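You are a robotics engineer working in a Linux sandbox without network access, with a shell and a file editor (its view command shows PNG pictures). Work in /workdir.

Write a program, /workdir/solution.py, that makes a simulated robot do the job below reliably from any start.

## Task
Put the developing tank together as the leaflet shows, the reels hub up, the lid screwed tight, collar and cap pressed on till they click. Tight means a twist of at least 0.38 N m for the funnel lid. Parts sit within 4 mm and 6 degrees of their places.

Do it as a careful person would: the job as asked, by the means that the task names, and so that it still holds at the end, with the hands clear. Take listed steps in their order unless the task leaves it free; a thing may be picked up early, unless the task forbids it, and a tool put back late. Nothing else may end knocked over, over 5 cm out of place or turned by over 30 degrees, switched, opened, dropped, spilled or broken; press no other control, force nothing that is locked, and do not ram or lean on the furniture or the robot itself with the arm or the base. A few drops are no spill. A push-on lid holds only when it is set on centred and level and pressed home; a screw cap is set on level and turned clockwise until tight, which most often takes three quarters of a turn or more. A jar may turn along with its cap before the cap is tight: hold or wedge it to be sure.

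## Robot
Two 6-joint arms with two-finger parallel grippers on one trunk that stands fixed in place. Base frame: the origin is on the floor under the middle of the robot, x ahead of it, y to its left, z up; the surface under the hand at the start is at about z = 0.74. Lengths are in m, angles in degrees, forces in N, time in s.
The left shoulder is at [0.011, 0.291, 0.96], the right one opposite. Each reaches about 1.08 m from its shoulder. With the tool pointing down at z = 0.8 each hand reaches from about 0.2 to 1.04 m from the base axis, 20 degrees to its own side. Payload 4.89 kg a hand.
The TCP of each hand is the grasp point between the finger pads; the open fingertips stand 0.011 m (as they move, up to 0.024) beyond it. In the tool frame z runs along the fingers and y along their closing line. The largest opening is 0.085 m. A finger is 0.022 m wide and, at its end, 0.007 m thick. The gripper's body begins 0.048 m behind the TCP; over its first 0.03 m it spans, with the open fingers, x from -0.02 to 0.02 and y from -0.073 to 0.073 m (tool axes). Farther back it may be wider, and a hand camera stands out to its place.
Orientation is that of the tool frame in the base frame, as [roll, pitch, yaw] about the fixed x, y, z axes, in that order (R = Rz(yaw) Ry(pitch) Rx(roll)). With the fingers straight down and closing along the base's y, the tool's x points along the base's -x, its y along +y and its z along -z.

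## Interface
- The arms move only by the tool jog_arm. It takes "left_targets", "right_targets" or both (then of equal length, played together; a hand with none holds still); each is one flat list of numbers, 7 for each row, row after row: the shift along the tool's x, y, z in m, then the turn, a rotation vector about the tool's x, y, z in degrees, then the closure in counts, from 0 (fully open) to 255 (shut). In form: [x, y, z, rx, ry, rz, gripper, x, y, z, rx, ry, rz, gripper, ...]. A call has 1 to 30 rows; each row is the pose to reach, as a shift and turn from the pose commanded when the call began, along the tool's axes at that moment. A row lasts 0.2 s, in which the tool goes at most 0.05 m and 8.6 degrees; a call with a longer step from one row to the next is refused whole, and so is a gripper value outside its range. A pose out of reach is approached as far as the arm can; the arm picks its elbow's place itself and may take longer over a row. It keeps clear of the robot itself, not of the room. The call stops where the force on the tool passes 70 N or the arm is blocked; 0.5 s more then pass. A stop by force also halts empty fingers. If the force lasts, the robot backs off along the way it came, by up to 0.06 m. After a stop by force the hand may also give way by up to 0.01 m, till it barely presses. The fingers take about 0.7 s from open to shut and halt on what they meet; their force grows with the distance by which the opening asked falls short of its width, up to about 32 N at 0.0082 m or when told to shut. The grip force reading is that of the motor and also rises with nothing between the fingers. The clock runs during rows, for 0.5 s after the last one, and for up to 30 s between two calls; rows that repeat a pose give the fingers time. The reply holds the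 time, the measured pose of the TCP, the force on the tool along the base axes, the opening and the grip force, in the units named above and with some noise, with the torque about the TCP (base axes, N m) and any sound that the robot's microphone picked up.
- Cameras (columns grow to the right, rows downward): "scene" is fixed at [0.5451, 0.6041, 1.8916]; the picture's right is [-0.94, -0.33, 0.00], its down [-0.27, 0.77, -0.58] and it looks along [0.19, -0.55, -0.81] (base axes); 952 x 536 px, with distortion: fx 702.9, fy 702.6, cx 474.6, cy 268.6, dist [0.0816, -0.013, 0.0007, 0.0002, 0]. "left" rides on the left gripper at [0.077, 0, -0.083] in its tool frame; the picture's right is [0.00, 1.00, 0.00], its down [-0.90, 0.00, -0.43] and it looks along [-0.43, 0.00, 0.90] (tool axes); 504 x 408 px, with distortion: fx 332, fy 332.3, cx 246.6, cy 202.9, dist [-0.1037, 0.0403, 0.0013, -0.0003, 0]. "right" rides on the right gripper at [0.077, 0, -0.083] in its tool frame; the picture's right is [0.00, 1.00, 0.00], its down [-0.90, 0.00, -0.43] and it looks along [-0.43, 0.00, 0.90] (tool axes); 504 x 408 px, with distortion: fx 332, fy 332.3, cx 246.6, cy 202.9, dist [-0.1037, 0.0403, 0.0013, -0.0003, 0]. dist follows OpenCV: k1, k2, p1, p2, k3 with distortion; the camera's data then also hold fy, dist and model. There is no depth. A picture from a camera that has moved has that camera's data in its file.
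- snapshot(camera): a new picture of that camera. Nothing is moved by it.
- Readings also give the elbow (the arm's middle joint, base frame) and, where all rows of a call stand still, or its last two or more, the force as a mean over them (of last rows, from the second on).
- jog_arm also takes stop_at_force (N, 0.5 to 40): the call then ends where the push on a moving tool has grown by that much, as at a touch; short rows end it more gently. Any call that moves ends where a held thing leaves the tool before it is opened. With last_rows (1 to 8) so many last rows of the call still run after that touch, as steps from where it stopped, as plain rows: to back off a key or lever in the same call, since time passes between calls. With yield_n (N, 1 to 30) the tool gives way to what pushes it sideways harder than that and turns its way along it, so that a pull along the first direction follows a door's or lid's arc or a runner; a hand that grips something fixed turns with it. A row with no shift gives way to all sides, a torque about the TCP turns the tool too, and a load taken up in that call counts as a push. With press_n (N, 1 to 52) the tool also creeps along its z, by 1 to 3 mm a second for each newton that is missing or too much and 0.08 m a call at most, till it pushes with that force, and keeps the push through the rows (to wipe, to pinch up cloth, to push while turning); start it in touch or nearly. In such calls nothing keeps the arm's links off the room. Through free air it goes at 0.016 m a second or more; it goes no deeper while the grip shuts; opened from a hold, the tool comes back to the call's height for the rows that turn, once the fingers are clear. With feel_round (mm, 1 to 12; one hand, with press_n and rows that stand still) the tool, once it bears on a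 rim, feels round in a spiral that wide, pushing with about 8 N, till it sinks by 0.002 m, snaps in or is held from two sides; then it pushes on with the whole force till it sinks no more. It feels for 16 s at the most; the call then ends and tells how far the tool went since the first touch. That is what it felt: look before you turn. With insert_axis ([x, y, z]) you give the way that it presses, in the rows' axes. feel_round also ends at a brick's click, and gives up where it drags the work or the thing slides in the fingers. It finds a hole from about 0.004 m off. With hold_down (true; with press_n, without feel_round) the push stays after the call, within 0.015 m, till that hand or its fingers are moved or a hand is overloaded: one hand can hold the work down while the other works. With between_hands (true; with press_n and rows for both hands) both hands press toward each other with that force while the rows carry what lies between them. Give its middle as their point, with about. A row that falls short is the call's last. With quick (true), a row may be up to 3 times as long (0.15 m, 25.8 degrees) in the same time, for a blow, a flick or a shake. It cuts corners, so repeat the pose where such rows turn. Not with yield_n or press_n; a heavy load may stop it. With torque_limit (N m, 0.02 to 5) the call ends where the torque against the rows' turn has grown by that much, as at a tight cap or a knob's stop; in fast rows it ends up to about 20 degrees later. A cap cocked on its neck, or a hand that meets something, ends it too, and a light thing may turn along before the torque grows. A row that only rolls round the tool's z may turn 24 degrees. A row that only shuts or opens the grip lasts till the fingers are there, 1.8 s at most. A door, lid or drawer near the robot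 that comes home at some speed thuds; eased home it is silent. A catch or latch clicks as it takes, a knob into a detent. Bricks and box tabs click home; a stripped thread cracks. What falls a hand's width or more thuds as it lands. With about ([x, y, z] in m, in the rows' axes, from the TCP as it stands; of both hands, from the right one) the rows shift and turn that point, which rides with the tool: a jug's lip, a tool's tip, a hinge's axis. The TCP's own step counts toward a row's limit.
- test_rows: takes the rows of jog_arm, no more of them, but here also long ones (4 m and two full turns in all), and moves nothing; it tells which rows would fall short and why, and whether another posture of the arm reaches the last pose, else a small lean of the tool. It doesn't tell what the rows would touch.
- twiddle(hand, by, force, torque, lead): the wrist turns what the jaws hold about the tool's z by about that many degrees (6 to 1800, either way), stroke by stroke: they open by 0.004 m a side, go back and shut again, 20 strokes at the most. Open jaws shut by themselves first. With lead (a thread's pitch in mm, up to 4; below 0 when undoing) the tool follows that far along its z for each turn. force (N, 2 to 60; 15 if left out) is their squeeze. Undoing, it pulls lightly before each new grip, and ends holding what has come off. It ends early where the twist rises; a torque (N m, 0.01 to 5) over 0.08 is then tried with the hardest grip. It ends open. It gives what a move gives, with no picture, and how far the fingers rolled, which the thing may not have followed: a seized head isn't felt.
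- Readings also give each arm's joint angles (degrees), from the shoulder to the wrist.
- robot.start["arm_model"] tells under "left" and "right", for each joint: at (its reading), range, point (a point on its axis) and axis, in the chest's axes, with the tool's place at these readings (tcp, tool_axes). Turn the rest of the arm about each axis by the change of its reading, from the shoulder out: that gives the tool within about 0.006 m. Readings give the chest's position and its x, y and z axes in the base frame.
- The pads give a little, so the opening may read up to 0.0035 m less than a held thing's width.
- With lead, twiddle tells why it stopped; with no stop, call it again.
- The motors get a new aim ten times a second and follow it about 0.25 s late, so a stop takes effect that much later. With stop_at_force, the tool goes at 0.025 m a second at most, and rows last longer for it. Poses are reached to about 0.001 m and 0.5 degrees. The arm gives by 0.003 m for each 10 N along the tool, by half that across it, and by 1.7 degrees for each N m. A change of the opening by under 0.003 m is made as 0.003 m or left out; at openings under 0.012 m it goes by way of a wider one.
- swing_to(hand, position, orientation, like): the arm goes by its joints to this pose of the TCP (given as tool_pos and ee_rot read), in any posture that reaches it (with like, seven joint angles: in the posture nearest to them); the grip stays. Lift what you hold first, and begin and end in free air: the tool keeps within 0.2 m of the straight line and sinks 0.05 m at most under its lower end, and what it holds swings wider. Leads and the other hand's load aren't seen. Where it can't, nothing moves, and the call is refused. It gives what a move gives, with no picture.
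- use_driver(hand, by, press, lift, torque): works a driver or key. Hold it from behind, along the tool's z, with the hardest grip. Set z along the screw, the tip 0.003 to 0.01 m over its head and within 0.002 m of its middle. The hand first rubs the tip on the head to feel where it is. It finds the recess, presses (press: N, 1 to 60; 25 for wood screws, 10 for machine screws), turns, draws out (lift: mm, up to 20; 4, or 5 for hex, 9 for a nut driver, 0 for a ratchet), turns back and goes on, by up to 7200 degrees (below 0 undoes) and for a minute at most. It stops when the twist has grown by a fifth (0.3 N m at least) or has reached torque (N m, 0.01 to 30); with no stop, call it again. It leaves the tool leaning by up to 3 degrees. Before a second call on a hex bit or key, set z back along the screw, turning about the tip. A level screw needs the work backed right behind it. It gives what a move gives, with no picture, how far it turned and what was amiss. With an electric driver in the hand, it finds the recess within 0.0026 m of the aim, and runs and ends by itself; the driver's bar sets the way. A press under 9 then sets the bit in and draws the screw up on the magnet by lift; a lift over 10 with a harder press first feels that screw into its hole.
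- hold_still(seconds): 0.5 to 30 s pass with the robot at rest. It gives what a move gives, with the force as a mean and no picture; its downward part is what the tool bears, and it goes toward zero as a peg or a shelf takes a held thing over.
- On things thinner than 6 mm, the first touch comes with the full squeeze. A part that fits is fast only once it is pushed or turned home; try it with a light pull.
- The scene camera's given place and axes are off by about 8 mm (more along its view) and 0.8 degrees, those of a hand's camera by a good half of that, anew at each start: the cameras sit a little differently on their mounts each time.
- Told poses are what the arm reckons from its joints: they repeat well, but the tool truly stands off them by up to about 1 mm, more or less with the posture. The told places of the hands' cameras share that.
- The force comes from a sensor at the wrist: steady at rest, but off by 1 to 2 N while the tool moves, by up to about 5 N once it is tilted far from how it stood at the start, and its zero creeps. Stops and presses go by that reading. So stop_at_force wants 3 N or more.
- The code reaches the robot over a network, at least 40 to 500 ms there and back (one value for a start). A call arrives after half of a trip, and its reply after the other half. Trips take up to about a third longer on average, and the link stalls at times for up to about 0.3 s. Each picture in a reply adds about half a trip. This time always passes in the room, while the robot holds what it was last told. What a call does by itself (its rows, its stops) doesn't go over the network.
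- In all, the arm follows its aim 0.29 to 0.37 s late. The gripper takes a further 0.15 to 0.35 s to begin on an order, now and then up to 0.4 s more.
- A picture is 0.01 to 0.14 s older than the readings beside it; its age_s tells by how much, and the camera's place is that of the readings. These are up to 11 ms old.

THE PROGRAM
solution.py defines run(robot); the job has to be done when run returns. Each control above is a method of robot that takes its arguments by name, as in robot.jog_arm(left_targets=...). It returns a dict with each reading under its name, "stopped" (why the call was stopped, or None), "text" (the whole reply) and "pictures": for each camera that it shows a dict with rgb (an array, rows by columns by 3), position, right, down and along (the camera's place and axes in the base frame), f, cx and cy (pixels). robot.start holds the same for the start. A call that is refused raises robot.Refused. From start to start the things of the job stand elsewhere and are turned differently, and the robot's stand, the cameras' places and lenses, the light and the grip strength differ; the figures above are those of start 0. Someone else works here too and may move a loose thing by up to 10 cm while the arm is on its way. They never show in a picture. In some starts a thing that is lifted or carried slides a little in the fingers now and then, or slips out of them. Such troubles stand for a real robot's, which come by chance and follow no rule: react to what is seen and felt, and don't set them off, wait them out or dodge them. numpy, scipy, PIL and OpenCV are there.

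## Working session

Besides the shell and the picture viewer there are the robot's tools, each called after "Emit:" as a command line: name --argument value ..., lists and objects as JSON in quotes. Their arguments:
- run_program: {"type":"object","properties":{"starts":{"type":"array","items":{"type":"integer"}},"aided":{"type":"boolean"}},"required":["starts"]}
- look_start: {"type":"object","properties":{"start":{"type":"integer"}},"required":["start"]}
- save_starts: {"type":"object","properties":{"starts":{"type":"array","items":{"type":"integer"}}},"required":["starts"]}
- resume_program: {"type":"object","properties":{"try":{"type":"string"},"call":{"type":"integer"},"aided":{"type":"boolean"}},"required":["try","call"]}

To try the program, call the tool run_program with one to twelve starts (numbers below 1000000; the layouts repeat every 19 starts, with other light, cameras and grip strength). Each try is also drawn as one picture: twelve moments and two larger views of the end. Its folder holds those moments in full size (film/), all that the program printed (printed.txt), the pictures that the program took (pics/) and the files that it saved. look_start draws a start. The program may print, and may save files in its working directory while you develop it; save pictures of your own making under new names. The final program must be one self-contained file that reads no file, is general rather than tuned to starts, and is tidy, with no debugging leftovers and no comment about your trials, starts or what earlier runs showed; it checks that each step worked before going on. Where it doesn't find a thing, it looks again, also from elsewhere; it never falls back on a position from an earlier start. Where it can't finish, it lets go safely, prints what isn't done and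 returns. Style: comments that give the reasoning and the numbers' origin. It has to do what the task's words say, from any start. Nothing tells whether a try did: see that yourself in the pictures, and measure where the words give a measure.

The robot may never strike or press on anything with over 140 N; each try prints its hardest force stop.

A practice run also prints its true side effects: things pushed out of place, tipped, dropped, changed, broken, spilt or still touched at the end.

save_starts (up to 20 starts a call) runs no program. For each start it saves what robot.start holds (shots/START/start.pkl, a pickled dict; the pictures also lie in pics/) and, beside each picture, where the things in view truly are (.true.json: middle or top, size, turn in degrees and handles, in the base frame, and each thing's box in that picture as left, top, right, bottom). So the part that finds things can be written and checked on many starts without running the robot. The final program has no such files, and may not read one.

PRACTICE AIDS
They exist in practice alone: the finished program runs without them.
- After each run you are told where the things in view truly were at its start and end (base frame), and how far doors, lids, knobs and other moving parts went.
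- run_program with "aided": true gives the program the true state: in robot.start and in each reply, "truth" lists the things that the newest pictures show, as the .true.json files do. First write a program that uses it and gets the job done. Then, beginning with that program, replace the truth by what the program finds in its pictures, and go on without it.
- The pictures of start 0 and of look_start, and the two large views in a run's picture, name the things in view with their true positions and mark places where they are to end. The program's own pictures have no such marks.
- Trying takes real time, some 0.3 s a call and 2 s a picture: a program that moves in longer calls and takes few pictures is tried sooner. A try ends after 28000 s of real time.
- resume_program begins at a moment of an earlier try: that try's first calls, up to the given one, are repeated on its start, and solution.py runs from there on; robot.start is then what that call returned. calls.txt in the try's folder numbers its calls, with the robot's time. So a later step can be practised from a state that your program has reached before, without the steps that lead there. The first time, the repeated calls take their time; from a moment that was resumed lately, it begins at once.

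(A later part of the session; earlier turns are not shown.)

```bash
cd /workdir && cat dev/p1_arm.py dev/p2_see.py
```

```text
import cv2
import numpy as np
from scipy.optimize import least_squares
from scipy.spatial.transform import Rotation

TABLE = 0.74
UP = np.array([0.0, 0.0, 1.0])
FULL_OPEN = 0.0853


class Setback(Exception):
    """Something went wrong that another attempt may mend."""


class GiveUp(Exception):
    """The job can't be finished."""


def unit(v):
    return v / np.maximum(np.linalg.norm(v, axis=-1, keepdims=True), 1e-12)


def turn(rotvec):
    return Rotation.from_rotvec(rotvec).as_matrix()


def tool_axes(yaw, pitch):
    """Tool frame with a level closing line.  At yaw 0, pitch 0 the fingers point down and the
    camera looks ahead; a positive pitch swings the fingers towards where the camera looks."""
    cy, sy = np.cos(np.radians(yaw)), np.sin(np.radians(yaw))
    cp, sp = np.cos(np.radians(pitch)), np.sin(np.radians(pitch))
    return np.array([[-cy * cp, -sy, cy * sp], [-sy * cp, cy, sy * sp], [-sp, 0.0, -cp]])


def upright_pitch(axis):
    """The tool's pitch at which an axis, given in the tool's frame, points straight up."""
    return np.degrees(np.arctan2(-axis[0], -axis[2]))


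def pose(p, yaw, pitch=0.0):
    return np.array([p[0], p[1], p[2], yaw, pitch], float)


def between(a, b, step=0.04, degrees=7.5):
    """Poses from just after a to b, at most step metres and so many degrees apart."""
    d = b - a
    count = int(np.ceil(max(np.linalg.norm(d[:3]) / step, np.hypot(d[3], d[4]) / degrees) - 1e-6))
    return [a + d * i / count for i in range(1, count + 1)]


def counts(opening):
    return int(np.clip(round(255 * (1 - opening / FULL_OPEN)), 0, 255))


def tip_length(opening):
    """How far the fingertips stand beyond the TCP: they swing on 57 mm links, from 11 mm when
    open to 24 mm when shut."""
    return 0.0113 + 0.057 * (np.cos(np.arcsin(opening / 0.114 - 0.087)) - 0.75)


class Arm:
    """One arm: its readings, its reach and its moves."""

    def __init__(self, robot, side):
        self.robot, self.side = robot, side
        self.sign = 1.0 if side == "left" else -1.0
        model = robot.start["arm_model"][side]
        point = np.array(model["point"]) + robot.start["chest position"]
        across = np.array(model["axis"][1])
        self.base = point[0]
        flat = point - np.outer((point - self.base) @ across, across)
        self.upper, self.fore = np.linalg.norm(flat[3] - flat[1]), np.linalg.norm(flat[4] - flat[3])
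        self.offset = abs((point[5] - self.base) @ across)
        tcp = np.array(model["tcp"]) + robot.start["chest position"]
        self.hand = (tcp - point[5]) @ model["tool_axes"][2]
        self.wrist = np.linalg.norm(np.cross(tcp - point[5], model["tool_axes"][2]))
        self.closure = 0
        self.heard = ""
        self.take(robot.start)
        self.aim, self.plan = (self.p, self.R), self.pose
        # The camera is rigid on the hand; mount is the correction that calibration finds for it.
        camera = robot.start["pictures"][side]
        axes = np.column_stack([camera[k] for k in ("right", "down", "along")])
        self.camera_at = self.R.T @ (camera["position"] - self.p)
        self.camera_axes = Rotation.from_matrix(self.R.T @ axes).as_matrix()
        self.mount = np.zeros(6)
        self.load = None        # the part in the fingers, in the tool's axes
        self.hold = None        # the grip that it is held by
        self.bias = None        # what a fit of the load in a picture is off by
        self.rest = None        # upward force and twist with nothing touched

    def take(self, reply):
        """Keep this arm's readings of a reply."""
        side = self.side
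        self.p = np.array(reply[side + "_tool_pos"])
        self.R = Rotation.from_euler("xyz", reply[side + "_ee_rot"], degrees=True).as_matrix()
        self.force = np.array(reply[side + "_ft_force"])
        self.torque = np.array(reply[side + "_torque"])
        self.opening = reply[side + "_opening"]
        self.stopped = reply["stopped"]
        self.heard += str(reply.get("heard", ""))
        # The yaw is kept unwrapped, on the same side of the wrist's end stops as the last joint.
        yaw = np.degrees(np.arctan2(-self.R[0, 1], self.R[1, 1]))
        joints = reply[side + "_joint angles"]
        about = self.sign * (joints[6] - joints[0])
        yaw += 360 * np.round((about - yaw) / 360)
        self.pose = pose(self.p, yaw, np.degrees(np.arctan2(-self.R[2, 0], -self.R[2, 2])))

    def links(self, q):
        """Where the arm's joints lie at a pose: (elbow, forearm's end, wrist 1, wrist 2), the
        share of the arm's full stretch that it takes, and the last joint's angle."""
        R = tool_axes(q[3], q[4])
        wrist2 = q[:3] - self.hand * R[:, 2]
        d = wrist2 - self.base
        plane = np.arctan2(d[1], d[0]) + self.sign * np.arcsin(self.offset / np.hypot(d[0], d[1]))
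        out = np.array([np.cos(plane), np.sin(plane), 0.0])
        across = np.array([-out[1], out[0], 0.0])
        fifth = unit(np.cross(R[:, 2], across))
        wrist1 = wrist2 - self.wrist * fifth
        end = wrist1 + self.sign * self.offset * across
        span = np.linalg.norm(end - self.base)
        along = (end - self.base) / span
        a = (span ** 2 + self.upper ** 2 - self.fore ** 2) / (2 * span)
        elbow = self.base + a * along + np.sqrt(max(self.upper ** 2 - a * a, 0)) * np.cross(along, across)
        roll = np.degrees(np.arctan2(-fifth @ R[:, 1], -fifth @ R[:, 0]))
        roll += 360 * np.round((q[3] - np.degrees(plane) - roll) / 360)
        return np.array([elbow, end, wrist1, wrist2]), span / (self.upper + self.fore), roll

    def reaches(self, q):
        """At 99.2 % of the full stretch the elbow is still bent by 14 degrees; the last joint
        ends at 175 degrees."""
        _, stretch, roll = self.links(q)
        return stretch <= 0.992 and abs(roll) <= 170

    def yaw_at(self, place, roll):
        """The yaw over a place at which the last joint stands at this angle."""
        return roll - self.links(pose((*place[:2], 0.95), 0))[2]

    def jog(self, rows, **options):
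        """Run rows of (place, axes); False if the move was stopped.  The robot counts rows from
        the pose last commanded, which it doesn't tell.  So that pose is tracked: after a plain
        move it is the last row, drawn a little towards the reading, and else the reading."""
        p, R = self.aim
        flat = [float(v) for row_p, row_R in rows
                for v in (*R.T @ (row_p - p), *Rotation.from_matrix(R.T @ row_R).as_rotvec(degrees=True), self.closure)]
        self.take(self.robot.jog_arm(**{self.side + "_targets": flat}, **options))
        p, R = rows[-1]
        shift, twist = self.p - p, Rotation.from_matrix(R.T @ self.R).as_rotvec()
        plain = not self.stopped and "press_n" not in options
        share = 0.3 if plain and np.linalg.norm(shift) < 0.0015 and np.linalg.norm(twist) < 0.015 else 1.0
        self.aim = p + share * shift, R @ turn(share * twist)
        self.plan = self.plan if plain else self.pose
        log(self, options)
        if self.dropped():
            raise Setback("the " + self.load.kind + " slipped out of the fingers")
        return not self.stopped

    def dropped(self):
        """The pads give by up to 3.5 mm; fingers that have shut farther hold nothing, or something else."""
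        return self.load is not None and self.opening < max(self.hold.width / 2, self.hold.width - 0.005)

    def follow(self, path, step=0.04, **options):
        """Go through these poses; False if the move was stopped."""
        corners, self.plan = [self.pose, *path], path[-1]
        rows = [(q[:3], tool_axes(q[3], q[4])) for a, b in zip(corners, path) for q in between(a, b, step) or [b]]
        return all(self.jog(rows[i:i + 30], **options) for i in range(0, len(rows), 30))

    def grip(self, opening):
        """Set the fingers' opening; 0 shuts them with the full force."""
        self.closure = counts(opening)
        self.jog([self.aim])

    def rise(self, by):
        self.follow([self.plan + [0, 0, by, 0, 0]])

    def back_off(self, by):
        self.follow([self.plan - np.r_[by * self.R[:, 2], 0, 0]])

    def held(self):
        """The load as it lies in the base frame."""
        return self.load.moved(self.p, self.R)

    def own(self, part):
        """A part as it lies in the tool's frame."""
        return part.moved(-self.R.T @ self.p, self.R.T)

    def picture(self):
        return self.robot.snapshot(camera=self.side)["pictures"][self.side]


# ------------------------------------------------------------------------------ the parts

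class Shape:
    """A part as a stack of tubes (outer radius, inner radius, foot, top) on one axis.
    colour names the picture channel in which it stands out from the table; rings are further
    round edges (radius, height, channel, +1 if the channel is higher inside, -1 if outside,
    0 for a thin line).  discs (radius, height) are level faces that are filled with the colour.
    lying is for a part that can topple: the height of its foot's middle then, and its axis's slope."""

    def __init__(self, tubes, colour, discs, rings=(), outline=None, fins=(), lying=None):
        self.tubes = np.array(tubes, float)
        self.colour, self.rings = colour, rings
        self.outline = self.tubes if outline is None else np.array(outline, float)
        self.radius, self.height = self.tubes[:, 0].max(), self.tubes[:, 3].max()
        self.discs, self.lying = discs, lying
        self.bulk = [(outer, top + 0.002) for outer, _, _, top in tubes] + list(fins)
        self.girth = max(radius for radius, _ in self.bulk)


# The sizes are those of the edges as the cameras see them, so below any chamfer.  The tank's
# glossy wall mirrors the table near its foot, where its outline is therefore left out.
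SHAPES = {
    "tank": Shape([(0.0519, 0.049, 0, 0.1433), (0.0519, 0, 0, 0.004)], "dark", [(0.052, 0.143), (0.052, 0.03)],
                  outline=[(0.0519, 0, 0.06, 0.1433)], fins=[(0.077, 0.125)]),
    "column": Shape([(0.0278, 0, 0.001, 0.004), (0.0123, 0, 0, 0.131)], "dark", [(0.028, 0.003), (0.012, 0.1)],
                    [(0.0085, 0.134, "deep", 1)], lying=(0.0278, -0.117)),
    "reel": Shape([(0.046, 0.013, 0, 0.003), (0.042, 0.013, 0, 0.04), (0.046, 0.013, 0.038, 0.0414),
                   (0.017, 0.013, 0, 0.053)], "slits", [(0.044, 0.0415)],
                  [(0.013, 0.053, "deep", 1)] + [(r, 0.0415, "deep", 0) for r in (0.023, 0.029, 0.035, 0.041)],
                  outline=[]),
    "collar": Shape([(0.0187, 0.0133, 0, 0.0124)], "yellow", [(0.019, 0.008)], lying=(0.0187, 0)),
    "lid": Shape([(0.0563, 0, 0, 0.0145), (0.024, 0.0203, 0, 0.0437)], "red", [(0.056, 0.01)],
                 [(0.0203, 0.044, "dark", 1)]),
    "rod": Shape([(0.0054, 0, 0.001, 0.045), (0.0096, 0, 0.045, 0.0645)], "grey", [(0.0096, 0.063)],
                 lying=(0.0054, 0.09)),
    "cap": Shape([(0.028, 0, 0, 0.0127), (0.025, 0, 0, 0.0155)], "dark", [(0.028, 0.008)],
                 [(0.0245, 0.0, "deep", 1)], outline=[(0.028, 0, 0, 0.0127)], lying=(0.028, 0)),
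}


class Part:
    """Where a part is believed to be: the middle of its foot, and its axis."""

    def __init__(self, kind, p, axis=UP):
        self.kind, self.shape = kind, SHAPES[kind]
        self.p, self.axis = np.array(p, float), np.array(axis, float)

    def moved(self, p, R):
        """A copy, turned by R and then shifted by p."""
        return Part(self.kind, p + R @ self.p, R @ self.axis)

    def upright(self):
        return self.axis[2] > 0.9

    def lies(self):
        """Whether it is on its side: neither upright nor upside down."""
        return abs(self.axis[2]) <= 0.9

    def lowest(self):
        outer, _, foot, top = self.shape.tubes.T
        return self.p[2] + (np.minimum(foot * self.axis[2], top * self.axis[2]) - outer * np.linalg.norm(self.axis[:2])).min()

    def columns(self):
        """Upright cylinders (x, y, radius, top) that enclose the part."""
        if not self.lies():
            return [(*self.p[:2], radius, self.p[2] + top * self.upright()) for radius, top in self.shape.bulk]
        return [(x, y, radius, z + radius) for radius, top in self.shape.bulk
                for x, y, z in self.p + np.outer(np.arange(0, top, 0.008), self.axis)]

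    def frame(self):
        x = unit(np.cross([0.0, 1.0, 0.0] if abs(self.axis[1]) < 0.9 else UP, self.axis))
        return np.column_stack([x, np.cross(self.axis, x), self.axis])

    def blocks(self, points, eye, first=1e-4, shrink=0.0003):
        """Which sight lines from the points to the eye pass through this part.  With first
        below 0 the lines go on behind the points."""
        F = self.frame()
        a, d = (points - self.p) @ F, (eye - points) @ F
        dz = np.where(np.abs(d[:, 2]) < 1e-9, 1e-9, d[:, 2])
        nearest = -(a[:, :2] * d[:, :2]).sum(1) / np.maximum((d[:, :2] ** 2).sum(1), 1e-12)
        hit = np.zeros(len(points), bool)
        for outer, inner, foot, top in self.shape.tubes:
            t = np.sort([(foot + shrink - a[:, 2]) / dz, (top - shrink - a[:, 2]) / dz], axis=0)
            t0, t1 = np.maximum(t[0], first), np.minimum(t[1], 1.0)
            r0, r1, least = (np.linalg.norm(a[:, :2] + d[:, :2] * s[:, None], axis=1)
                             for s in (t0, t1, np.clip(nearest, t0, t1)))
            hit |= (t0 < t1) & (least < outer - shrink) & (np.maximum(r0, r1) > inner + shrink * (inner > 0))
        return hit


# ---------------------------------------------------------------------------- the pictures

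def finger_boxes(opening):
    """Boxes (half width in x, from y, to y, from z, to z) round one finger's pad, its carrier and
    its links, in the tool's axes."""
    y, tip = opening / 2, tip_length(opening)
    return [(0.011, y, y + 0.0075, tip - 0.038, tip),
            (0.007, y, y + 0.014, tip - 0.045, tip - 0.008),
            (0.014, y - 0.002, y + 0.02, tip - 0.075, tip - 0.040),
            (0.014, y + 0.004, y + 0.04, tip - 0.085, tip - 0.048)]


class View:
    """A hand camera's picture.  mount is that camera's correction (turn, shift in its own axes),
    shared by all its views and refined in place."""

    def __init__(self, picture, arm):
        self.mount, self.opening, self.tool_p, self.tool_R = arm.mount, arm.opening, arm.p, arm.R
        self.told_p, self.told_R = arm.p + arm.R @ arm.camera_at, arm.R @ arm.camera_axes
        self.focal = np.array([picture["f"], picture.get("fy", picture["f"])])
        self.middle = np.array([picture["cx"], picture["cy"]])
        self.dist = np.array(picture.get("dist", np.zeros(5)), float)
        rgb = cv2.GaussianBlur(picture["rgb"].astype(np.float32), (0, 0), 0.7)
        self.size = np.array(rgb.shape[1::-1])
        # The table is the brightest large thing in every view: it serves as the white card.
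        grey = rgb.mean(2)
        rgb /= np.median(rgb[grey >= np.percentile(grey, 75)], axis=0)
        self.rgb, grey = rgb, rgb.mean(2)
        red, green, blue = np.moveaxis(rgb, 2, 0)
        light = grey + 0.05
        # Each channel is scaled so that a clear edge in it is a step of about 1 or more.
        self.channels = {"dark": -grey / 0.25, "deep": -np.log(light) / 0.26,
                         "red": (red - green) / 0.2, "yellow": (green - blue) / 0.2,
                         "grey": (blue - 2 * red) / 0.15, "blue": (blue - red) / light / 0.06 - red / 0.25}
        slits = cv2.morphologyEx(grey, cv2.MORPH_BLACKHAT, np.ones((5, 5), np.uint8))
        # How surely a pixel has each part's colour, from 0 to 1.
        tints = {"dark": (0.5 - rgb.max(2)) / 0.2, "red": ((red - green) / light - 0.4) / 0.3,
                 "yellow": ((green - blue) / light - 0.35) / 0.2,
                 "grey": np.minimum.reduce([((blue - red) / light - 0.01) / 0.04, (0.85 - grey) / 0.1, (grey - 0.2) / 0.1]),
                 "slits": (cv2.GaussianBlur(slits, (0, 0), 2.0) - 0.008) / 0.02}
        self.tints = {name: np.clip(tint, 0, 1) for name, tint in tints.items()}
        # Bare table is light, plain and without colour; shadows dim it to about 0.6.
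        colour = np.ptp(rgb, axis=2) / light
        self.bare = ((grey > 0.55) & (colour < 0.12) & (self.tints["slits"] < 0.5)).astype(np.float32)
        self.taken = ((grey < 0.4) | (colour > 0.2)).astype(np.float32)
        self.free = self.unmasked()

    def camera(self, mount=None):
        mount = self.mount if mount is None else mount
        return self.told_p + self.told_R @ mount[3:], self.told_R @ turn(mount[:3])

    def project(self, points, mount=None):
        eye, R = self.camera(mount)
        c = (points - eye) @ R
        x, y = np.moveaxis(c[..., :2] / np.maximum(c[..., 2:], 1e-3), -1, 0)
        k1, k2, p1, p2, k3 = self.dist
        rr = np.minimum(x * x + y * y, 2.0)
        k = 1 + rr * (k1 + rr * (k2 + rr * k3))
        return self.middle + self.focal * np.stack([x * k + 2 * p1 * x * y + p2 * (rr + 2 * x * x),
                                                    y * k + 2 * p2 * x * y + p1 * (rr + 2 * y * y)], -1)

    def shows(self, part):
        uv = self.project(part.p + part.axis * part.shape.height / 2)
        return bool((uv > -20).all() and (uv < self.size + 20).all())

    def paint(self, mask, points, value):
        hull = cv2.convexHull(np.clip(self.project(points), -3000, 3000).astype(np.int32))
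        cv2.fillConvexPoly(mask, hull, value)

    def unmasked(self):
        """1 where the hand's own fingers don't stand in the picture.  The margin allows for the
        camera's mount: 20 pixels before it is calibrated, 5 after."""
        mask = np.ones(self.size[::-1], np.uint8)
        for half, y0, y1, z0, z1 in finger_boxes(self.opening):
            for side in (1, -1):
                box = np.array([(x, side * y, z) for x in (-half, half) for y in (y0, y1) for z in (z0, z1)])
                self.paint(mask, self.tool_p + box @ self.tool_R.T, 0)
        margin = 5 if self.mount.any() else 20
        return cv2.erode(mask, cv2.getStructuringElement(cv2.MORPH_ELLIPSE, (2 * margin + 1,) * 2)).astype(np.float32)

    def uncovered(self, parts):
        """Like free, but also without these parts."""
        mask, ring = self.free.copy(), np.linspace(0, 2 * np.pi, 24, endpoint=False)
        for part in parts:
            for radius, top in part.shape.bulk:
                local = [((radius + 0.004) * np.cos(a), (radius + 0.004) * np.sin(a), z) for a in ring for z in (0, top)]
                self.paint(mask, part.p + np.array(local) @ part.frame().T, 0)
        return mask


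def sample(image, uv):
    """Values of an image at any array of pixel places; 0 outside it."""
    flat = uv.reshape(-1, uv.shape[-2], 2).astype(np.float32)
    return cv2.remap(image, flat, None, cv2.INTER_LINEAR).reshape(uv.shape[:-1])


class Edges:
    """The points of a part's outline and rings that a view can show, with their pixels and the
    outward normals in the picture."""

    def __init__(self, part, view, others=(), count=72, rings=None, outline=True):
        eye, F, shape = view.camera()[0], part.frame(), part.shape
        angle = (np.arange(count) + 0.5) * 2 * np.pi / count
        out = np.column_stack([np.cos(angle), np.sin(angle), np.zeros(count)])
        along = np.cross(UP, out)
        # A rod that lies is hemmed by a shadow as dark as itself; only its bluish hue tells them apart.
        colour = "blue" if shape.colour == "grey" and not part.upright() else shape.colour
        rows = []       # points, tangents, outward, channel, sign, whether an outline
        for outer, inner, foot, top in shape.outline if outline else ():
            for z in (foot, top):
                rows.append((outer * out + z * UP, along, out, colour, 1, True))
                if inner:
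                    rows.append((inner * out + z * UP, along, out, colour, -1, True))
            e = (eye - part.p) @ F
            if np.hypot(e[0], e[1]) > outer:
                lean = np.hypot(e[0], e[1]) / np.linalg.norm(e)
                n = int(np.clip(count * lean * (top - foot) / (2 * np.pi * shape.radius), 1, count / 2))
                for a in np.arctan2(e[1], e[0]) + np.array([1, -1]) * np.arccos(outer / np.hypot(e[0], e[1])):
                    side = np.tile([np.cos(a), np.sin(a), 0.0], (n, 1))
                    heights = foot + (top - foot) * (np.arange(n) + 0.5) / n
                    rows.append((outer * side + np.outer(heights, UP), np.tile(UP, (n, 1)), side, colour, 1, True))
        for radius, z, channel, sign in shape.rings if rings is None else rings:
            rows.append((radius * out + z * UP, along, out, channel, sign, False))
        local, tangent, outward = (np.concatenate([r[i] for r in rows]) for i in range(3))
        channel, sign, rim = (np.concatenate([[r[i]] * len(r[0]) for r in rows]) for i in range(3, 6))
        points = part.p + local @ F.T
        keep = ~part.blocks(points, eye)
        keep &= ~(rim & part.blocks(points, eye, first=-2.0))
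        self.total = max(keep.sum(), 1)
        for other in others:
            keep &= ~other.blocks(points, eye)
            if other.shape.colour == "dark" and shape.colour in ("dark", "grey"):
                keep &= ~(rim & other.blocks(points, eye, first=-2.0))      # no contrast against it
        points = points[keep]
        self.local, self.channel, self.sign = local[keep], channel[keep], sign[keep]
        self.uv = view.project(points)
        t = unit(view.project(points + 1e-4 * tangent[keep] @ F.T) - self.uv)
        normal = np.column_stack([t[:, 1], -t[:, 0]])
        away = view.project(points + 1e-4 * outward[keep] @ F.T) - self.uv
        self.normal = normal * np.where((normal * away).sum(1) < 0, -1, 1)[:, None]
        self.per_metre = view.focal[0] / np.linalg.norm(eye - part.p - part.axis * shape.height / 2)
        self.grain = max(1.0, 0.0006 * self.per_metre)      # a pixel, or the 0.6 mm to which the shapes are true

    def response(self, view, uv, width):
        """How clearly each edge shows at the pixels uv (..., points, 2), judged from the picture
        width pixels to either side, and whether the picture shows these places at all."""
        value = np.zeros(uv.shape[:-1], np.float32)
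        for name in np.unique(self.channel):
            image = view.channels[name]
            edge, line = (self.channel == name) & (self.sign != 0), (self.channel == name) & (self.sign == 0)
            if edge.any():
                at, step = uv[..., edge, :], width * self.normal[edge]
                value[..., edge] = self.sign[edge] * (sample(image, at - step) - sample(image, at + step))
            if line.any():
                # The reels' slits are 1.5 mm wide.
                at, step = uv[..., line, :], max(1.5, 0.0018 * self.per_metre) * self.normal[line]
                value[..., line] = 2 * sample(image, at) - sample(image, at - step) - sample(image, at + step)
        inside = ((uv >= width + 2) & (uv < view.size - width - 3)).all(-1)
        return value, inside & (sample(view.free, uv) > 0.99)

    def match(self, view, slide):
        """The shift, of up to so many pixels, at which the edges show best, and how well they
        show there on average, from 0 to 1."""
        pace = max(1.0, slide / 20)
        shifts = np.mgrid[-slide:slide + 0.1:pace, -slide:slide + 0.1:pace].reshape(2, -1).T
        value, valid = self.response(view, self.uv + shifts[:, None], max(1.5, pace, self.grain))
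        scores = (np.tanh(value) * valid).sum(1)
        best = scores.argmax()
        return shifts[best], scores[best] / max(valid[best].sum(), 0.25 * self.total)


class Sighting:
    """A part's edges as found in one view.  The model is first slid over the picture by up to
    `slide` pixels; then each point takes the best edge within `window` grains along its normal."""

    def __init__(self, part, view, others=(), slide=0, window=3.0, **features):
        self.part, self.view = part, view
        edges = Edges(part, view, others, **features)
        uv, self.grain = edges.uv, edges.grain
        self.shown = self.share = 0.0
        self.local, self.uv, self.normal = np.zeros((0, 3)), np.zeros((0, 2)), np.zeros((0, 2))
        if len(uv) < 8:
            return
        if slide:
            uv = uv + edges.match(view, slide)[0]
        steps = self.grain * np.arange(-window - 0.5, window + 0.6, 0.5)
        value, valid = edges.response(view, uv + steps[:, None, None] * edges.normal, self.grain)
        valid = valid.all(0)
        best, each = np.argmax(value[1:-1], axis=0) + 1, np.arange(len(uv))
        before, peak, after = value[best - 1, each], value[best, each], value[best + 1, each]
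        found = valid & (peak > 0.3) & (peak >= before) & (peak >= after)
        offset = steps[best] + 0.25 * self.grain * (before - after) / np.minimum(before - 2 * peak + after, -1e-6)
        self.local, self.normal = edges.local[found], edges.normal[found]
        self.uv = (uv + offset[:, None] * edges.normal)[found]
        self.shown = valid.sum() / edges.total
        self.share = found.sum() / max(valid.sum(), 1)

    def misses(self, part=None, mount=None):
        """Grains by which the found edges lie off the model."""
        part = part or self.part
        off = self.view.project(part.p + self.local @ part.frame().T, mount) - self.uv
        return (off * self.normal).sum(1) / self.grain

    def quality(self):
        """The share of the visible edges that were found within a grain of the model."""
        return self.share * np.mean(np.abs(self.misses()) < 1.0) if len(self.uv) else 0.0

    def plain(self):
        """Whether this is the part.  It has some 70 % of its edges in place, the best chance match 35 %."""
        return self.shown > 0.2 and self.quality() > 0.5
```

```bash
cd /workdir && cat dev/p2b_find.py dev/p3_plan.py
```

```text
# ----------------------------------------------------------------------- fitting and finding

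LEVEL = np.eye(3)[:2]
PITCH = 0.004
GRID = np.stack(np.meshgrid(np.arange(0.56, 1.22, PITCH), np.arange(-0.66, 0.66, PITCH), indexing="ij"), -1)


def grid_at(z):
    return np.dstack([GRID, np.full(GRID.shape[:2], z)])


def adjust(part, sightings, shifts=LEVEL, turns=()):
    """Shift the part along these directions, and turn it about these axes through its top, till
    the model meets the edges found.  Edges over half a grain off count less and less."""
    if sum(len(s.uv) for s in sightings) < 8:
        return
    top, axis, n = part.p + part.shape.height * part.axis, part.axis, len(shifts)

    def misses(x):
        part.axis = turn(x[n:] @ np.array(turns) * 20) @ axis if len(turns) else axis
        part.p = top + x[:n] @ np.array(shifts) - part.shape.height * part.axis
        return np.concatenate([s.misses(part) for s in sightings] + [x / 0.01])

    misses(least_squares(misses, np.zeros(n + len(turns)), loss="cauchy", f_scale=0.5, x_scale=1e-3).x)


def sight(part, view, others=(), within=0.004, shifts=LEVEL, turns=(), **features):
    """Fit a copy of the part to one view, from up to `within` metres off.  One that lies on the
    table may point another way, too."""
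    trial = Part(part.kind, part.p, part.axis)
    turns = [UP] if shifts is LEVEL and part.lies() else turns
    pixels = within * view.focal[0] / np.linalg.norm(view.camera()[0] - part.p - part.shape.height * part.axis)
    for slide, window in ((pixels, 3.0), (0, 2.0)):
        seen = Sighting(trial, view, others, slide, window, **features)
        adjust(trial, [seen], shifts, turns)
    return seen


def clarity(part, view, others, rings, within):
    """How plainly these rings of a part show up to `within` metres from their place, from 0 to 1."""
    edges = Edges(part, view, others, rings=rings, outline=False)
    return edges.match(view, within * edges.per_metre)[1] if len(edges.uv) > 8 else 0.0


def confirm(part, views, others, within):
    """The sightings that bear out a part at about this place, and their weight less that of the
    views which should show it and don't.  A camera not yet calibrated may be off in height, too."""
    seen = [sight(part, v, others, within, LEVEL if v.mount.any() else np.eye(3)) for v in views if v.shows(part)]
    good = [s for s in seen if s.shown > 0.25 and s.plain()]
    return good, sum(s.shown * (s.quality() - 0.5) * (1.0 if s in good else 0.3) for s in seen)


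def disc(radius):
    reach = int(np.ceil(radius / PITCH))
    cells = np.clip(radius / PITCH + 0.5 - np.hypot(*np.mgrid[-reach:reach + 1, -reach:reach + 1]), 0, 1)
    return cells.astype(np.float32)


def round_cells(radius):
    return (disc(radius) > 0.5).astype(np.uint8)


def footprints(shape, axis):
    """Level patches (cells round the foot's middle, height) that a part fills when seen from
    above: its discs or, if it lies, its side view."""
    if axis[2] > 0.9:
        return [(np.pad(disc(radius - 0.001), 4), z) for radius, z in shape.discs]
    reach = int((max(shape.height, shape.radius) + 0.02) / PITCH)
    x, y = PITCH * np.mgrid[-reach:reach + 1, -reach:reach + 1]
    along, beside = x * axis[0] + y * axis[1], np.abs(y * axis[0] - x * axis[1])
    cells = np.any([(beside < outer) & (along > foot) & (along < top) for outer, _, foot, top in shape.tubes], axis=0)
    return [(cells.astype(np.float32), shape.lying[0] + shape.lying[1] * shape.height / 2)]


def likely_places(shape, views, slack, foot, axes):
    """Score every place on the table for each of these axes.  Each picture is laid onto the
    heights of the part's footprints, which must be filled with its colour, while a band round them
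    is largely free of it.  slack allows for cameras that disagree."""
    laid = []
    for view in views:
        places = [view.project(grid_at(foot + z)) for _, z in footprints(shape, axes[0])]
        laid.append([(sample(view.tints[shape.colour] * view.free, uv), sample(view.free, uv)) for uv in places])
    scores = []
    for axis in axes:
        patches = [(inner, cv2.dilate(inner, round_cells(0.014)) - cv2.dilate(inner, round_cells(0.004)))
                   for inner, _ in footprints(shape, axis)]
        total, weight = np.zeros(GRID.shape[:2]), np.full(GRID.shape[:2], 0.5)
        for layers in laid:
            fills, shown = [], []
            for (coloured, free), kernels in zip(layers, patches):
                seen = [cv2.filter2D(free, -1, k / k.sum()) for k in kernels]
                fill, beside = (cv2.filter2D(coloured, -1, k / k.sum()) / (share + 0.05) for k, share in zip(kernels, seen))
                fills.append(fill - 0.7 * beside)
                shown.append(seen[0])
            seen = np.clip(2 * np.min(shown, axis=0) - 0.7, 0, 1)
            total += cv2.dilate(np.clip(np.min(fills, axis=0), 0, 1) * seen, round_cells(slack))
            weight += seen
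        scores.append(cv2.GaussianBlur(total / weight, (0, 0), 1.0))
    return np.array(scores)


def find(kind, views, others, slack=0.002, foot=TABLE, lying=False):
    """The part of this kind that the views bear out best, with its sightings and their weight, or
    None.  The other parts' places are left out."""
    shape, axes, lift = SHAPES[kind], [UP], 0.0
    if lying:
        lift, slope = shape.lying
        axes = [unit(np.array([np.cos(a), np.sin(a), slope])) for a in np.radians(np.arange(0, 360, 5))]
    score = likely_places(shape, views, slack, foot, axes)
    for x, y, radius, _ in [column for other in others for column in other.columns()[:1]] if foot == TABLE else ():
        score[:, np.linalg.norm(GRID - (x, y), axis=2) < 0.8 * (radius + shape.radius * (not lying))] = 0
    best, least, floor = None, 0.1, max(0.08, 0.3 * score.max())
    for _ in range(6):
        if score.max() < floor:
            break
        way, *index = np.unravel_index(score.argmax(), score.shape)
        place = GRID[tuple(index)]
        score[:, np.linalg.norm(GRID - place, axis=2) < 0.01 + shape.radius / 2] = 0
        # The footprint of a disc on its edge doesn't tell which way it faces.
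        for axis in [axes[way]] if shape.height > shape.radius else axes[::3]:
            part = Part(kind, [*(place + (axes[way] - axis)[:2] * shape.height / 2), foot + lift], axis)
            good, weight = confirm(part, views, others, 2 * slack + 0.005)
            if good and weight > least:
                part.p[:2] = np.median([s.part.p[:2] for s in good], axis=0)
                adjust(part, good, turns=[UP] if lying else ())
                best, least = (part, good, weight), weight
    return best


def calibrate(found, mounts):
    """Solve for the cameras' mounts and the parts' places together (found: parts with their
    sightings).  The mounts are known to about 0.6 degrees and 5 mm."""
    def misses(x):
        for mount, value in zip(mounts, x.reshape(-1)[:6 * len(mounts)].reshape(-1, 6)):
            mount[:] = value
        for (part, _), place in zip(found, x[6 * len(mounts):].reshape(-1, 2)):
            part.p[:2] = place
        prior = [mount / np.repeat([0.01, 0.005], 3) for mount in mounts]
        return np.concatenate([s.misses(part) for part, seen in found for s in seen] + prior)

    start = np.concatenate(list(mounts) + [part.p[:2] for part, _ in found])
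    misses(least_squares(misses, start, loss="soft_l1", f_scale=0.5, x_scale=1e-3, max_nfev=20).x)


# -------------------------------------------------------------------------------- planning

class Grip:
    """How a part is held: the width that the fingers then read, the height of their tips over the
    part's foot, the opening to come with, and how far beside the part's axis they close.  A part
    that lies is gripped `along` its axis, and the tips' height counts from the table."""

    def __init__(self, width, tip, opening, aside=0.0, along=0.0):
        self.width, self.tip, self.opening, self.aside, self.along = width, tip, opening, aside, along

    def pose(self, part, yaw, pitch):
        """A leaning finger (22 mm wide) keeps its low corner at the tips' height, near the axis."""
        R, lean = tool_axes(yaw, pitch), abs(np.sin(np.radians(pitch)))
        corner = part.p + self.tip * part.axis
        if not part.upright():
            corner = np.r_[(part.p + self.along * part.axis)[:2], TABLE + self.tip]
        tips = corner + UP * (0.011 - 0.008 * lean) * lean - 0.008 * lean * np.sign(pitch) * R[:, 0]
        return pose(tips - tip_length(self.width) * R[:, 2] + self.aside * R[:, 1], yaw, pitch)

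    def hover(self, part, yaw, pitch):
        """The pose to look from and to come from: the tips 35 mm short of the part's top."""
        return self.pose(part, yaw, pitch) - np.r_[self.depth(part) * tool_axes(yaw, pitch)[:, 2], 0, 0]

    def depth(self, part):
        return (max(self.width, 0.024) if part.lies() else part.shape.height) - self.tip + 0.035


GRIPS = {
    "tank": Grip(0.005, 0.120, 0.03, aside=0.0504),     # by its wall
    "column": Grip(0.025, 0.108, 0.05),
    "reel": Grip(0.034, 0.0435, 0.06),                  # by its hub, just over the flange
    "collar": Grip(0.0365, 0.002, 0.06),
    "lid": Grip(0.0477, 0.018, 0.075),                  # by its neck
    "rod": Grip(0.019, 0.051, 0.045),                   # by its head
    "cap": Grip(0.056, 0.003, 0.085),
}
# To stand a toppled part up it is taken near its top; the other grips only serve to move it.
LYING_GRIPS = {"column": [Grip(0.025, 0.002, 0.05, along=0.12), Grip(0.025, 0.006, 0.04, along=0.08),
                          Grip(0.025, 0.01, 0.04, along=0.04)],
               "rod": [Grip(0.019, 0.002, 0.045, along=0.056), Grip(0.011, 0.002, 0.025, along=0.025)],
               "collar": [Grip(0.0365, 0.003, 0.06, along=0.014)],
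               "cap": [Grip(0.056, 0.0125, 0.085, along=0.015)]}
CLOSED_TANK_GRIP = Grip(0.0477, 0.15, 0.075)            # by the lid's neck

# Balls (x, y, z, radius; tool axes) round the gripper's body, the wrist and the camera.
HAND = np.array([(0, 0, -0.09, 0.042), (0, 0, -0.13, 0.045), (0, 0, -0.18, 0.05), (0, 0, -0.24, 0.065),
                 (0.08, 0, -0.097, 0.033), (0.05, 0, -0.13, 0.03)])
CLUTTER_TOP = TABLE + 0.033     # what isn't a part is taken to be as high as the rod's holder


def finger_balls(opening):
    y, tip = opening / 2, tip_length(opening)
    return np.array([(0, side * out, z, radius) for side in (1, -1) for out, z, radius in
                     ((y + 0.002, tip - 0.01, 0.012), (y + 0.005, tip - 0.03, 0.013),
                      (y + 0.012, tip - 0.055, 0.02), (0.035 + y / 3, -0.063, 0.025))])


def gap_to_columns(balls, columns):
    """The least gap between balls (x, y, z, radius) and upright cylinders (x, y, radius, top)."""
    if not len(columns):
        return 1.0
    flat = np.linalg.norm(balls[:, None, :2] - columns[:, :2], axis=2) - columns[:, 2]
    return (np.hypot(np.maximum(flat, 0), np.maximum(balls[:, 2:3] - columns[:, 3], 0)) - balls[:, 3:]).min()


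def columns_of(parts):
    return np.array([column for part in parts for column in part.columns()]).reshape(-1, 4)


def hanging(load, q):
    """How far a load's lowest point lies under the TCP at a pose."""
    return -load.moved(np.zeros(3), tool_axes(q[3], q[4])).lowest()


def cell(xy):
    index = np.clip(np.round((xy - GRID[0, 0]) / PITCH).astype(int), 0, np.array(GRID.shape[:2]) - 1)
    return index[..., 0], index[..., 1]


def distance_to(mask):
    return PITCH * cv2.distanceTransform((~mask).astype(np.uint8), cv2.DIST_L2, 5)


class Room:
    """The obstacles as they are known now.  target is the part to be gripped or set down: only
    the fingers may come near it."""

    def __init__(self, bench, parts, target=None):
        self.ground, self.back, self.whim = bench.ground, bench.back, bench.whim
        self.columns = columns_of([p for p in parts if p is not target])
        self.target = columns_of([target] if target else [])
        self.clutter = distance_to(self.ground < 0)

    def gap(self, arm, q, opening, load=None):
        """The least gap between the arm at a pose, with what it holds, and anything else."""
        R = tool_axes(q[3], q[4])
        fingers, hand = (np.c_[q[:3] + b[:, :3] @ R.T, b[:, 3]] for b in (finger_balls(opening), HAND))
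        elbow, end, wrist, _ = arm.links(q)[0]
        forearm = [(*(end + share * (elbow - end)), 0.06) for share in (0, 0.2, 0.4, 0.7)]
        body = np.vstack([hand, (*wrist, 0.065), forearm])
        balls = np.vstack([fingers, body])
        over_clutter = np.hypot(self.clutter[cell(balls[:, :2])], np.maximum(balls[:, 2] - CLUTTER_TOP, 0))
        behind = self.back[cell(balls[:, :2])[1]] + 0.45 * (balls[:, 2] - TABLE) - balls[:, 0]
        gaps = [gap_to_columns(balls, self.columns), gap_to_columns(body, self.target),
                (np.minimum(over_clutter, behind) - balls[:, 3]).min(), (body[:, 2] - body[:, 3]).min() - TABLE]
        if load:
            held = load.moved(q[:3], R)
            gaps.append(held.lowest() - TABLE)
            for x, y, radius, _ in held.columns()[::3 if held.lies() else 1]:
                gaps.append(gap_to_columns(np.array([[x, y, held.lowest(), 0]]), self.columns + [0, 0, radius, 0]))
                gaps.append(max(self.clutter[cell(np.array([x, y]))] - radius, held.lowest() - CLUTTER_TOP))
        return min(gaps)

    def grasps(self, arm, part, grip, pitches):
        """The ways (cost, yaw, pitch) in which an arm can grip or set down a part, best first:
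        little lean, then up to 25 mm of room."""
        heading = np.degrees(np.arctan2(part.axis[1], part.axis[0]))
        ways = []
        for pitch in pitches:
            for yaw in heading + np.arange(-360, 361, 180) if part.lies() else np.arange(-210, 211, 15):
                poses = grip.pose(part, yaw, pitch), grip.hover(part, yaw, pitch)
                if all(arm.reaches(q) for q in (*poses, poses[0] + [0, 0, 0.03, 0, 0])):
                    gap = min(self.gap(arm, q, grip.opening) for q in poses)
                    if gap > 0.003:
                        cost = abs(pitch) / 50 - 30 * min(gap, 0.025) + abs(yaw) / 2000
                        cost += 0.3 * (pitch > 0 and part.lies())    # the camera would see it end on
                        ways.append((cost + (self.whim.uniform(0, 0.5) if self.whim else 0), yaw, pitch))
        return sorted(ways)

    def clearance(self):
        """How far each place on the table is from anything that isn't bare table."""
        gap = distance_to(self.ground <= 0) + 0.01
        for x, y, radius, _ in self.columns:
            gap = np.minimum(gap, np.linalg.norm(GRID - (x, y), axis=2) - radius)
        return gap

    def hazard(self, shape):
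        """How bad each place is for a part to fall on: 0.05 in the open, 0.3 where it would graze
        something, and up to 4 beyond.  A part that topples needs 30 mm more, and it may bounce and
        roll off the table from its own length and 80 mm away."""
        spare = self.clearance() - shape.girth - (0.03 if shape.lying else 0)
        hazard = 0.05 + np.clip(0.5 - spare / 0.06, 0, 2) ** 2
        if shape.lying:
            inland = distance_to(cv2.blur((self.ground > 0).astype(np.float32), (31, 31)) < 0.5)
            hazard += 2 * np.clip(1 - inland / (shape.height + 0.08), 0, 1) ** 2
        return hazard

    def bend(self, arm, start, goal):
        """The corner of the way across.  A load is carried round other things rather than over them."""
        ends, corners = np.array([start[:2], goal[:2]]), GRID[::6, ::6].reshape(-1, 2)
        if not arm.load or np.linalg.norm(ends[1] - ends[0]) < 0.05:
            return (start + goal) / 2
        reach = max(0.8, *np.linalg.norm(ends - arm.base[:2], axis=1))
        corners = np.vstack([ends.mean(0), corners[np.linalg.norm(corners - arm.base[:2], axis=1) < reach]])
        legs = corners - ends[:, None]
        passed = cell(ends[:, None] + np.linspace(0, 1, 30)[:, None, None, None] * legs)
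        lengths = np.linalg.norm(legs, axis=2)
        best = np.argmin((lengths * self.hazard(arm.load.shape)[passed].mean(0)).sum(0))
        return np.r_[corners[best], (start + (goal - start) * lengths[0, best] / lengths[:, best].sum())[2:]]

    def route(self, arm, goal):
        """A path across and then down to a goal, with 15 mm of room on the way across.  Empty fingers
        first go up over the low parts (66 mm), wherever these may be.  A load, which might fall, stays
        close to the table and climbs only where it must.  Poses out of reach are drawn in."""
        start, opening = arm.plan, max(arm.opening, FULL_OPEN * (1 - arm.closure / 255))

        def at(q, z):
            return self.within_reach(arm, pose((*q[:2], z), *q[3:]))

        def gap(q):
            return self.gap(arm, q, opening, arm.load)

        ends = [min(gap(q), 0.004) - 0.001 for q in (start, goal)]
        far = np.linalg.norm(goal[:2] - start[:2]) > 0.02 or np.abs(goal[3:] - start[3:]).max() > 5
        corners = [q * [1, 1, 0, 1, 1] for q in (start, self.bend(arm, start, goal), goal)]
        across = corners[:1] + [q for a, b in zip(corners, corners[1:]) for q in between(a, b, 0.02, 3.7) or [b]]
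        z, heights = start[2] if arm.load else max(start[2], goal[2], (TABLE + 0.11) * far), []
        for q in across:
            while z < 1.2 and gap(at(q, z)) < (0.015 if far else min(ends)):
                z += 0.01
            heights.append(z)
        heights = heights[1:] + [max(z, goal[2])]       # each height is reached one step ahead
        for i in range(len(heights) - 1, 1, -1):
            heights[i - 1] = max(heights[i - 1], heights[i] - 0.04)
        across = [at(q, height) for q, height in zip(across, heights)]
        up, down = ([at(q, q[2]) for q in between(a, b, 0.02)] for a, b in ((start, across[0]), (across[-1], goal)))
        if z >= 1.2 or ends[1] < -0.006 or any(gap(q) < least for leg, least in zip((up, down), ends) for q in leg):
            return None
        return [q for leg in (up, across[1:], down) for q in leg[::-2][::-1]]

    @staticmethod
    def within_reach(arm, q):
        inward = np.r_[0.003 * unit((arm.base - q[:3]) * [1, 1, 0]), 0, 0]
        while arm.links(q)[1] > 0.992:
            q = q + inward
        return q

    def spots(self, radius):
        """Places on bare table where something of this radius would be at least 20 mm from
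        anything else, with that gap."""
        places, gap = GRID[::3, ::3], self.clearance()[::3, ::3] - radius
        good = (gap > 0.02) & (places[..., 0] + radius < 1.0)
        return places[good], gap[good]
```

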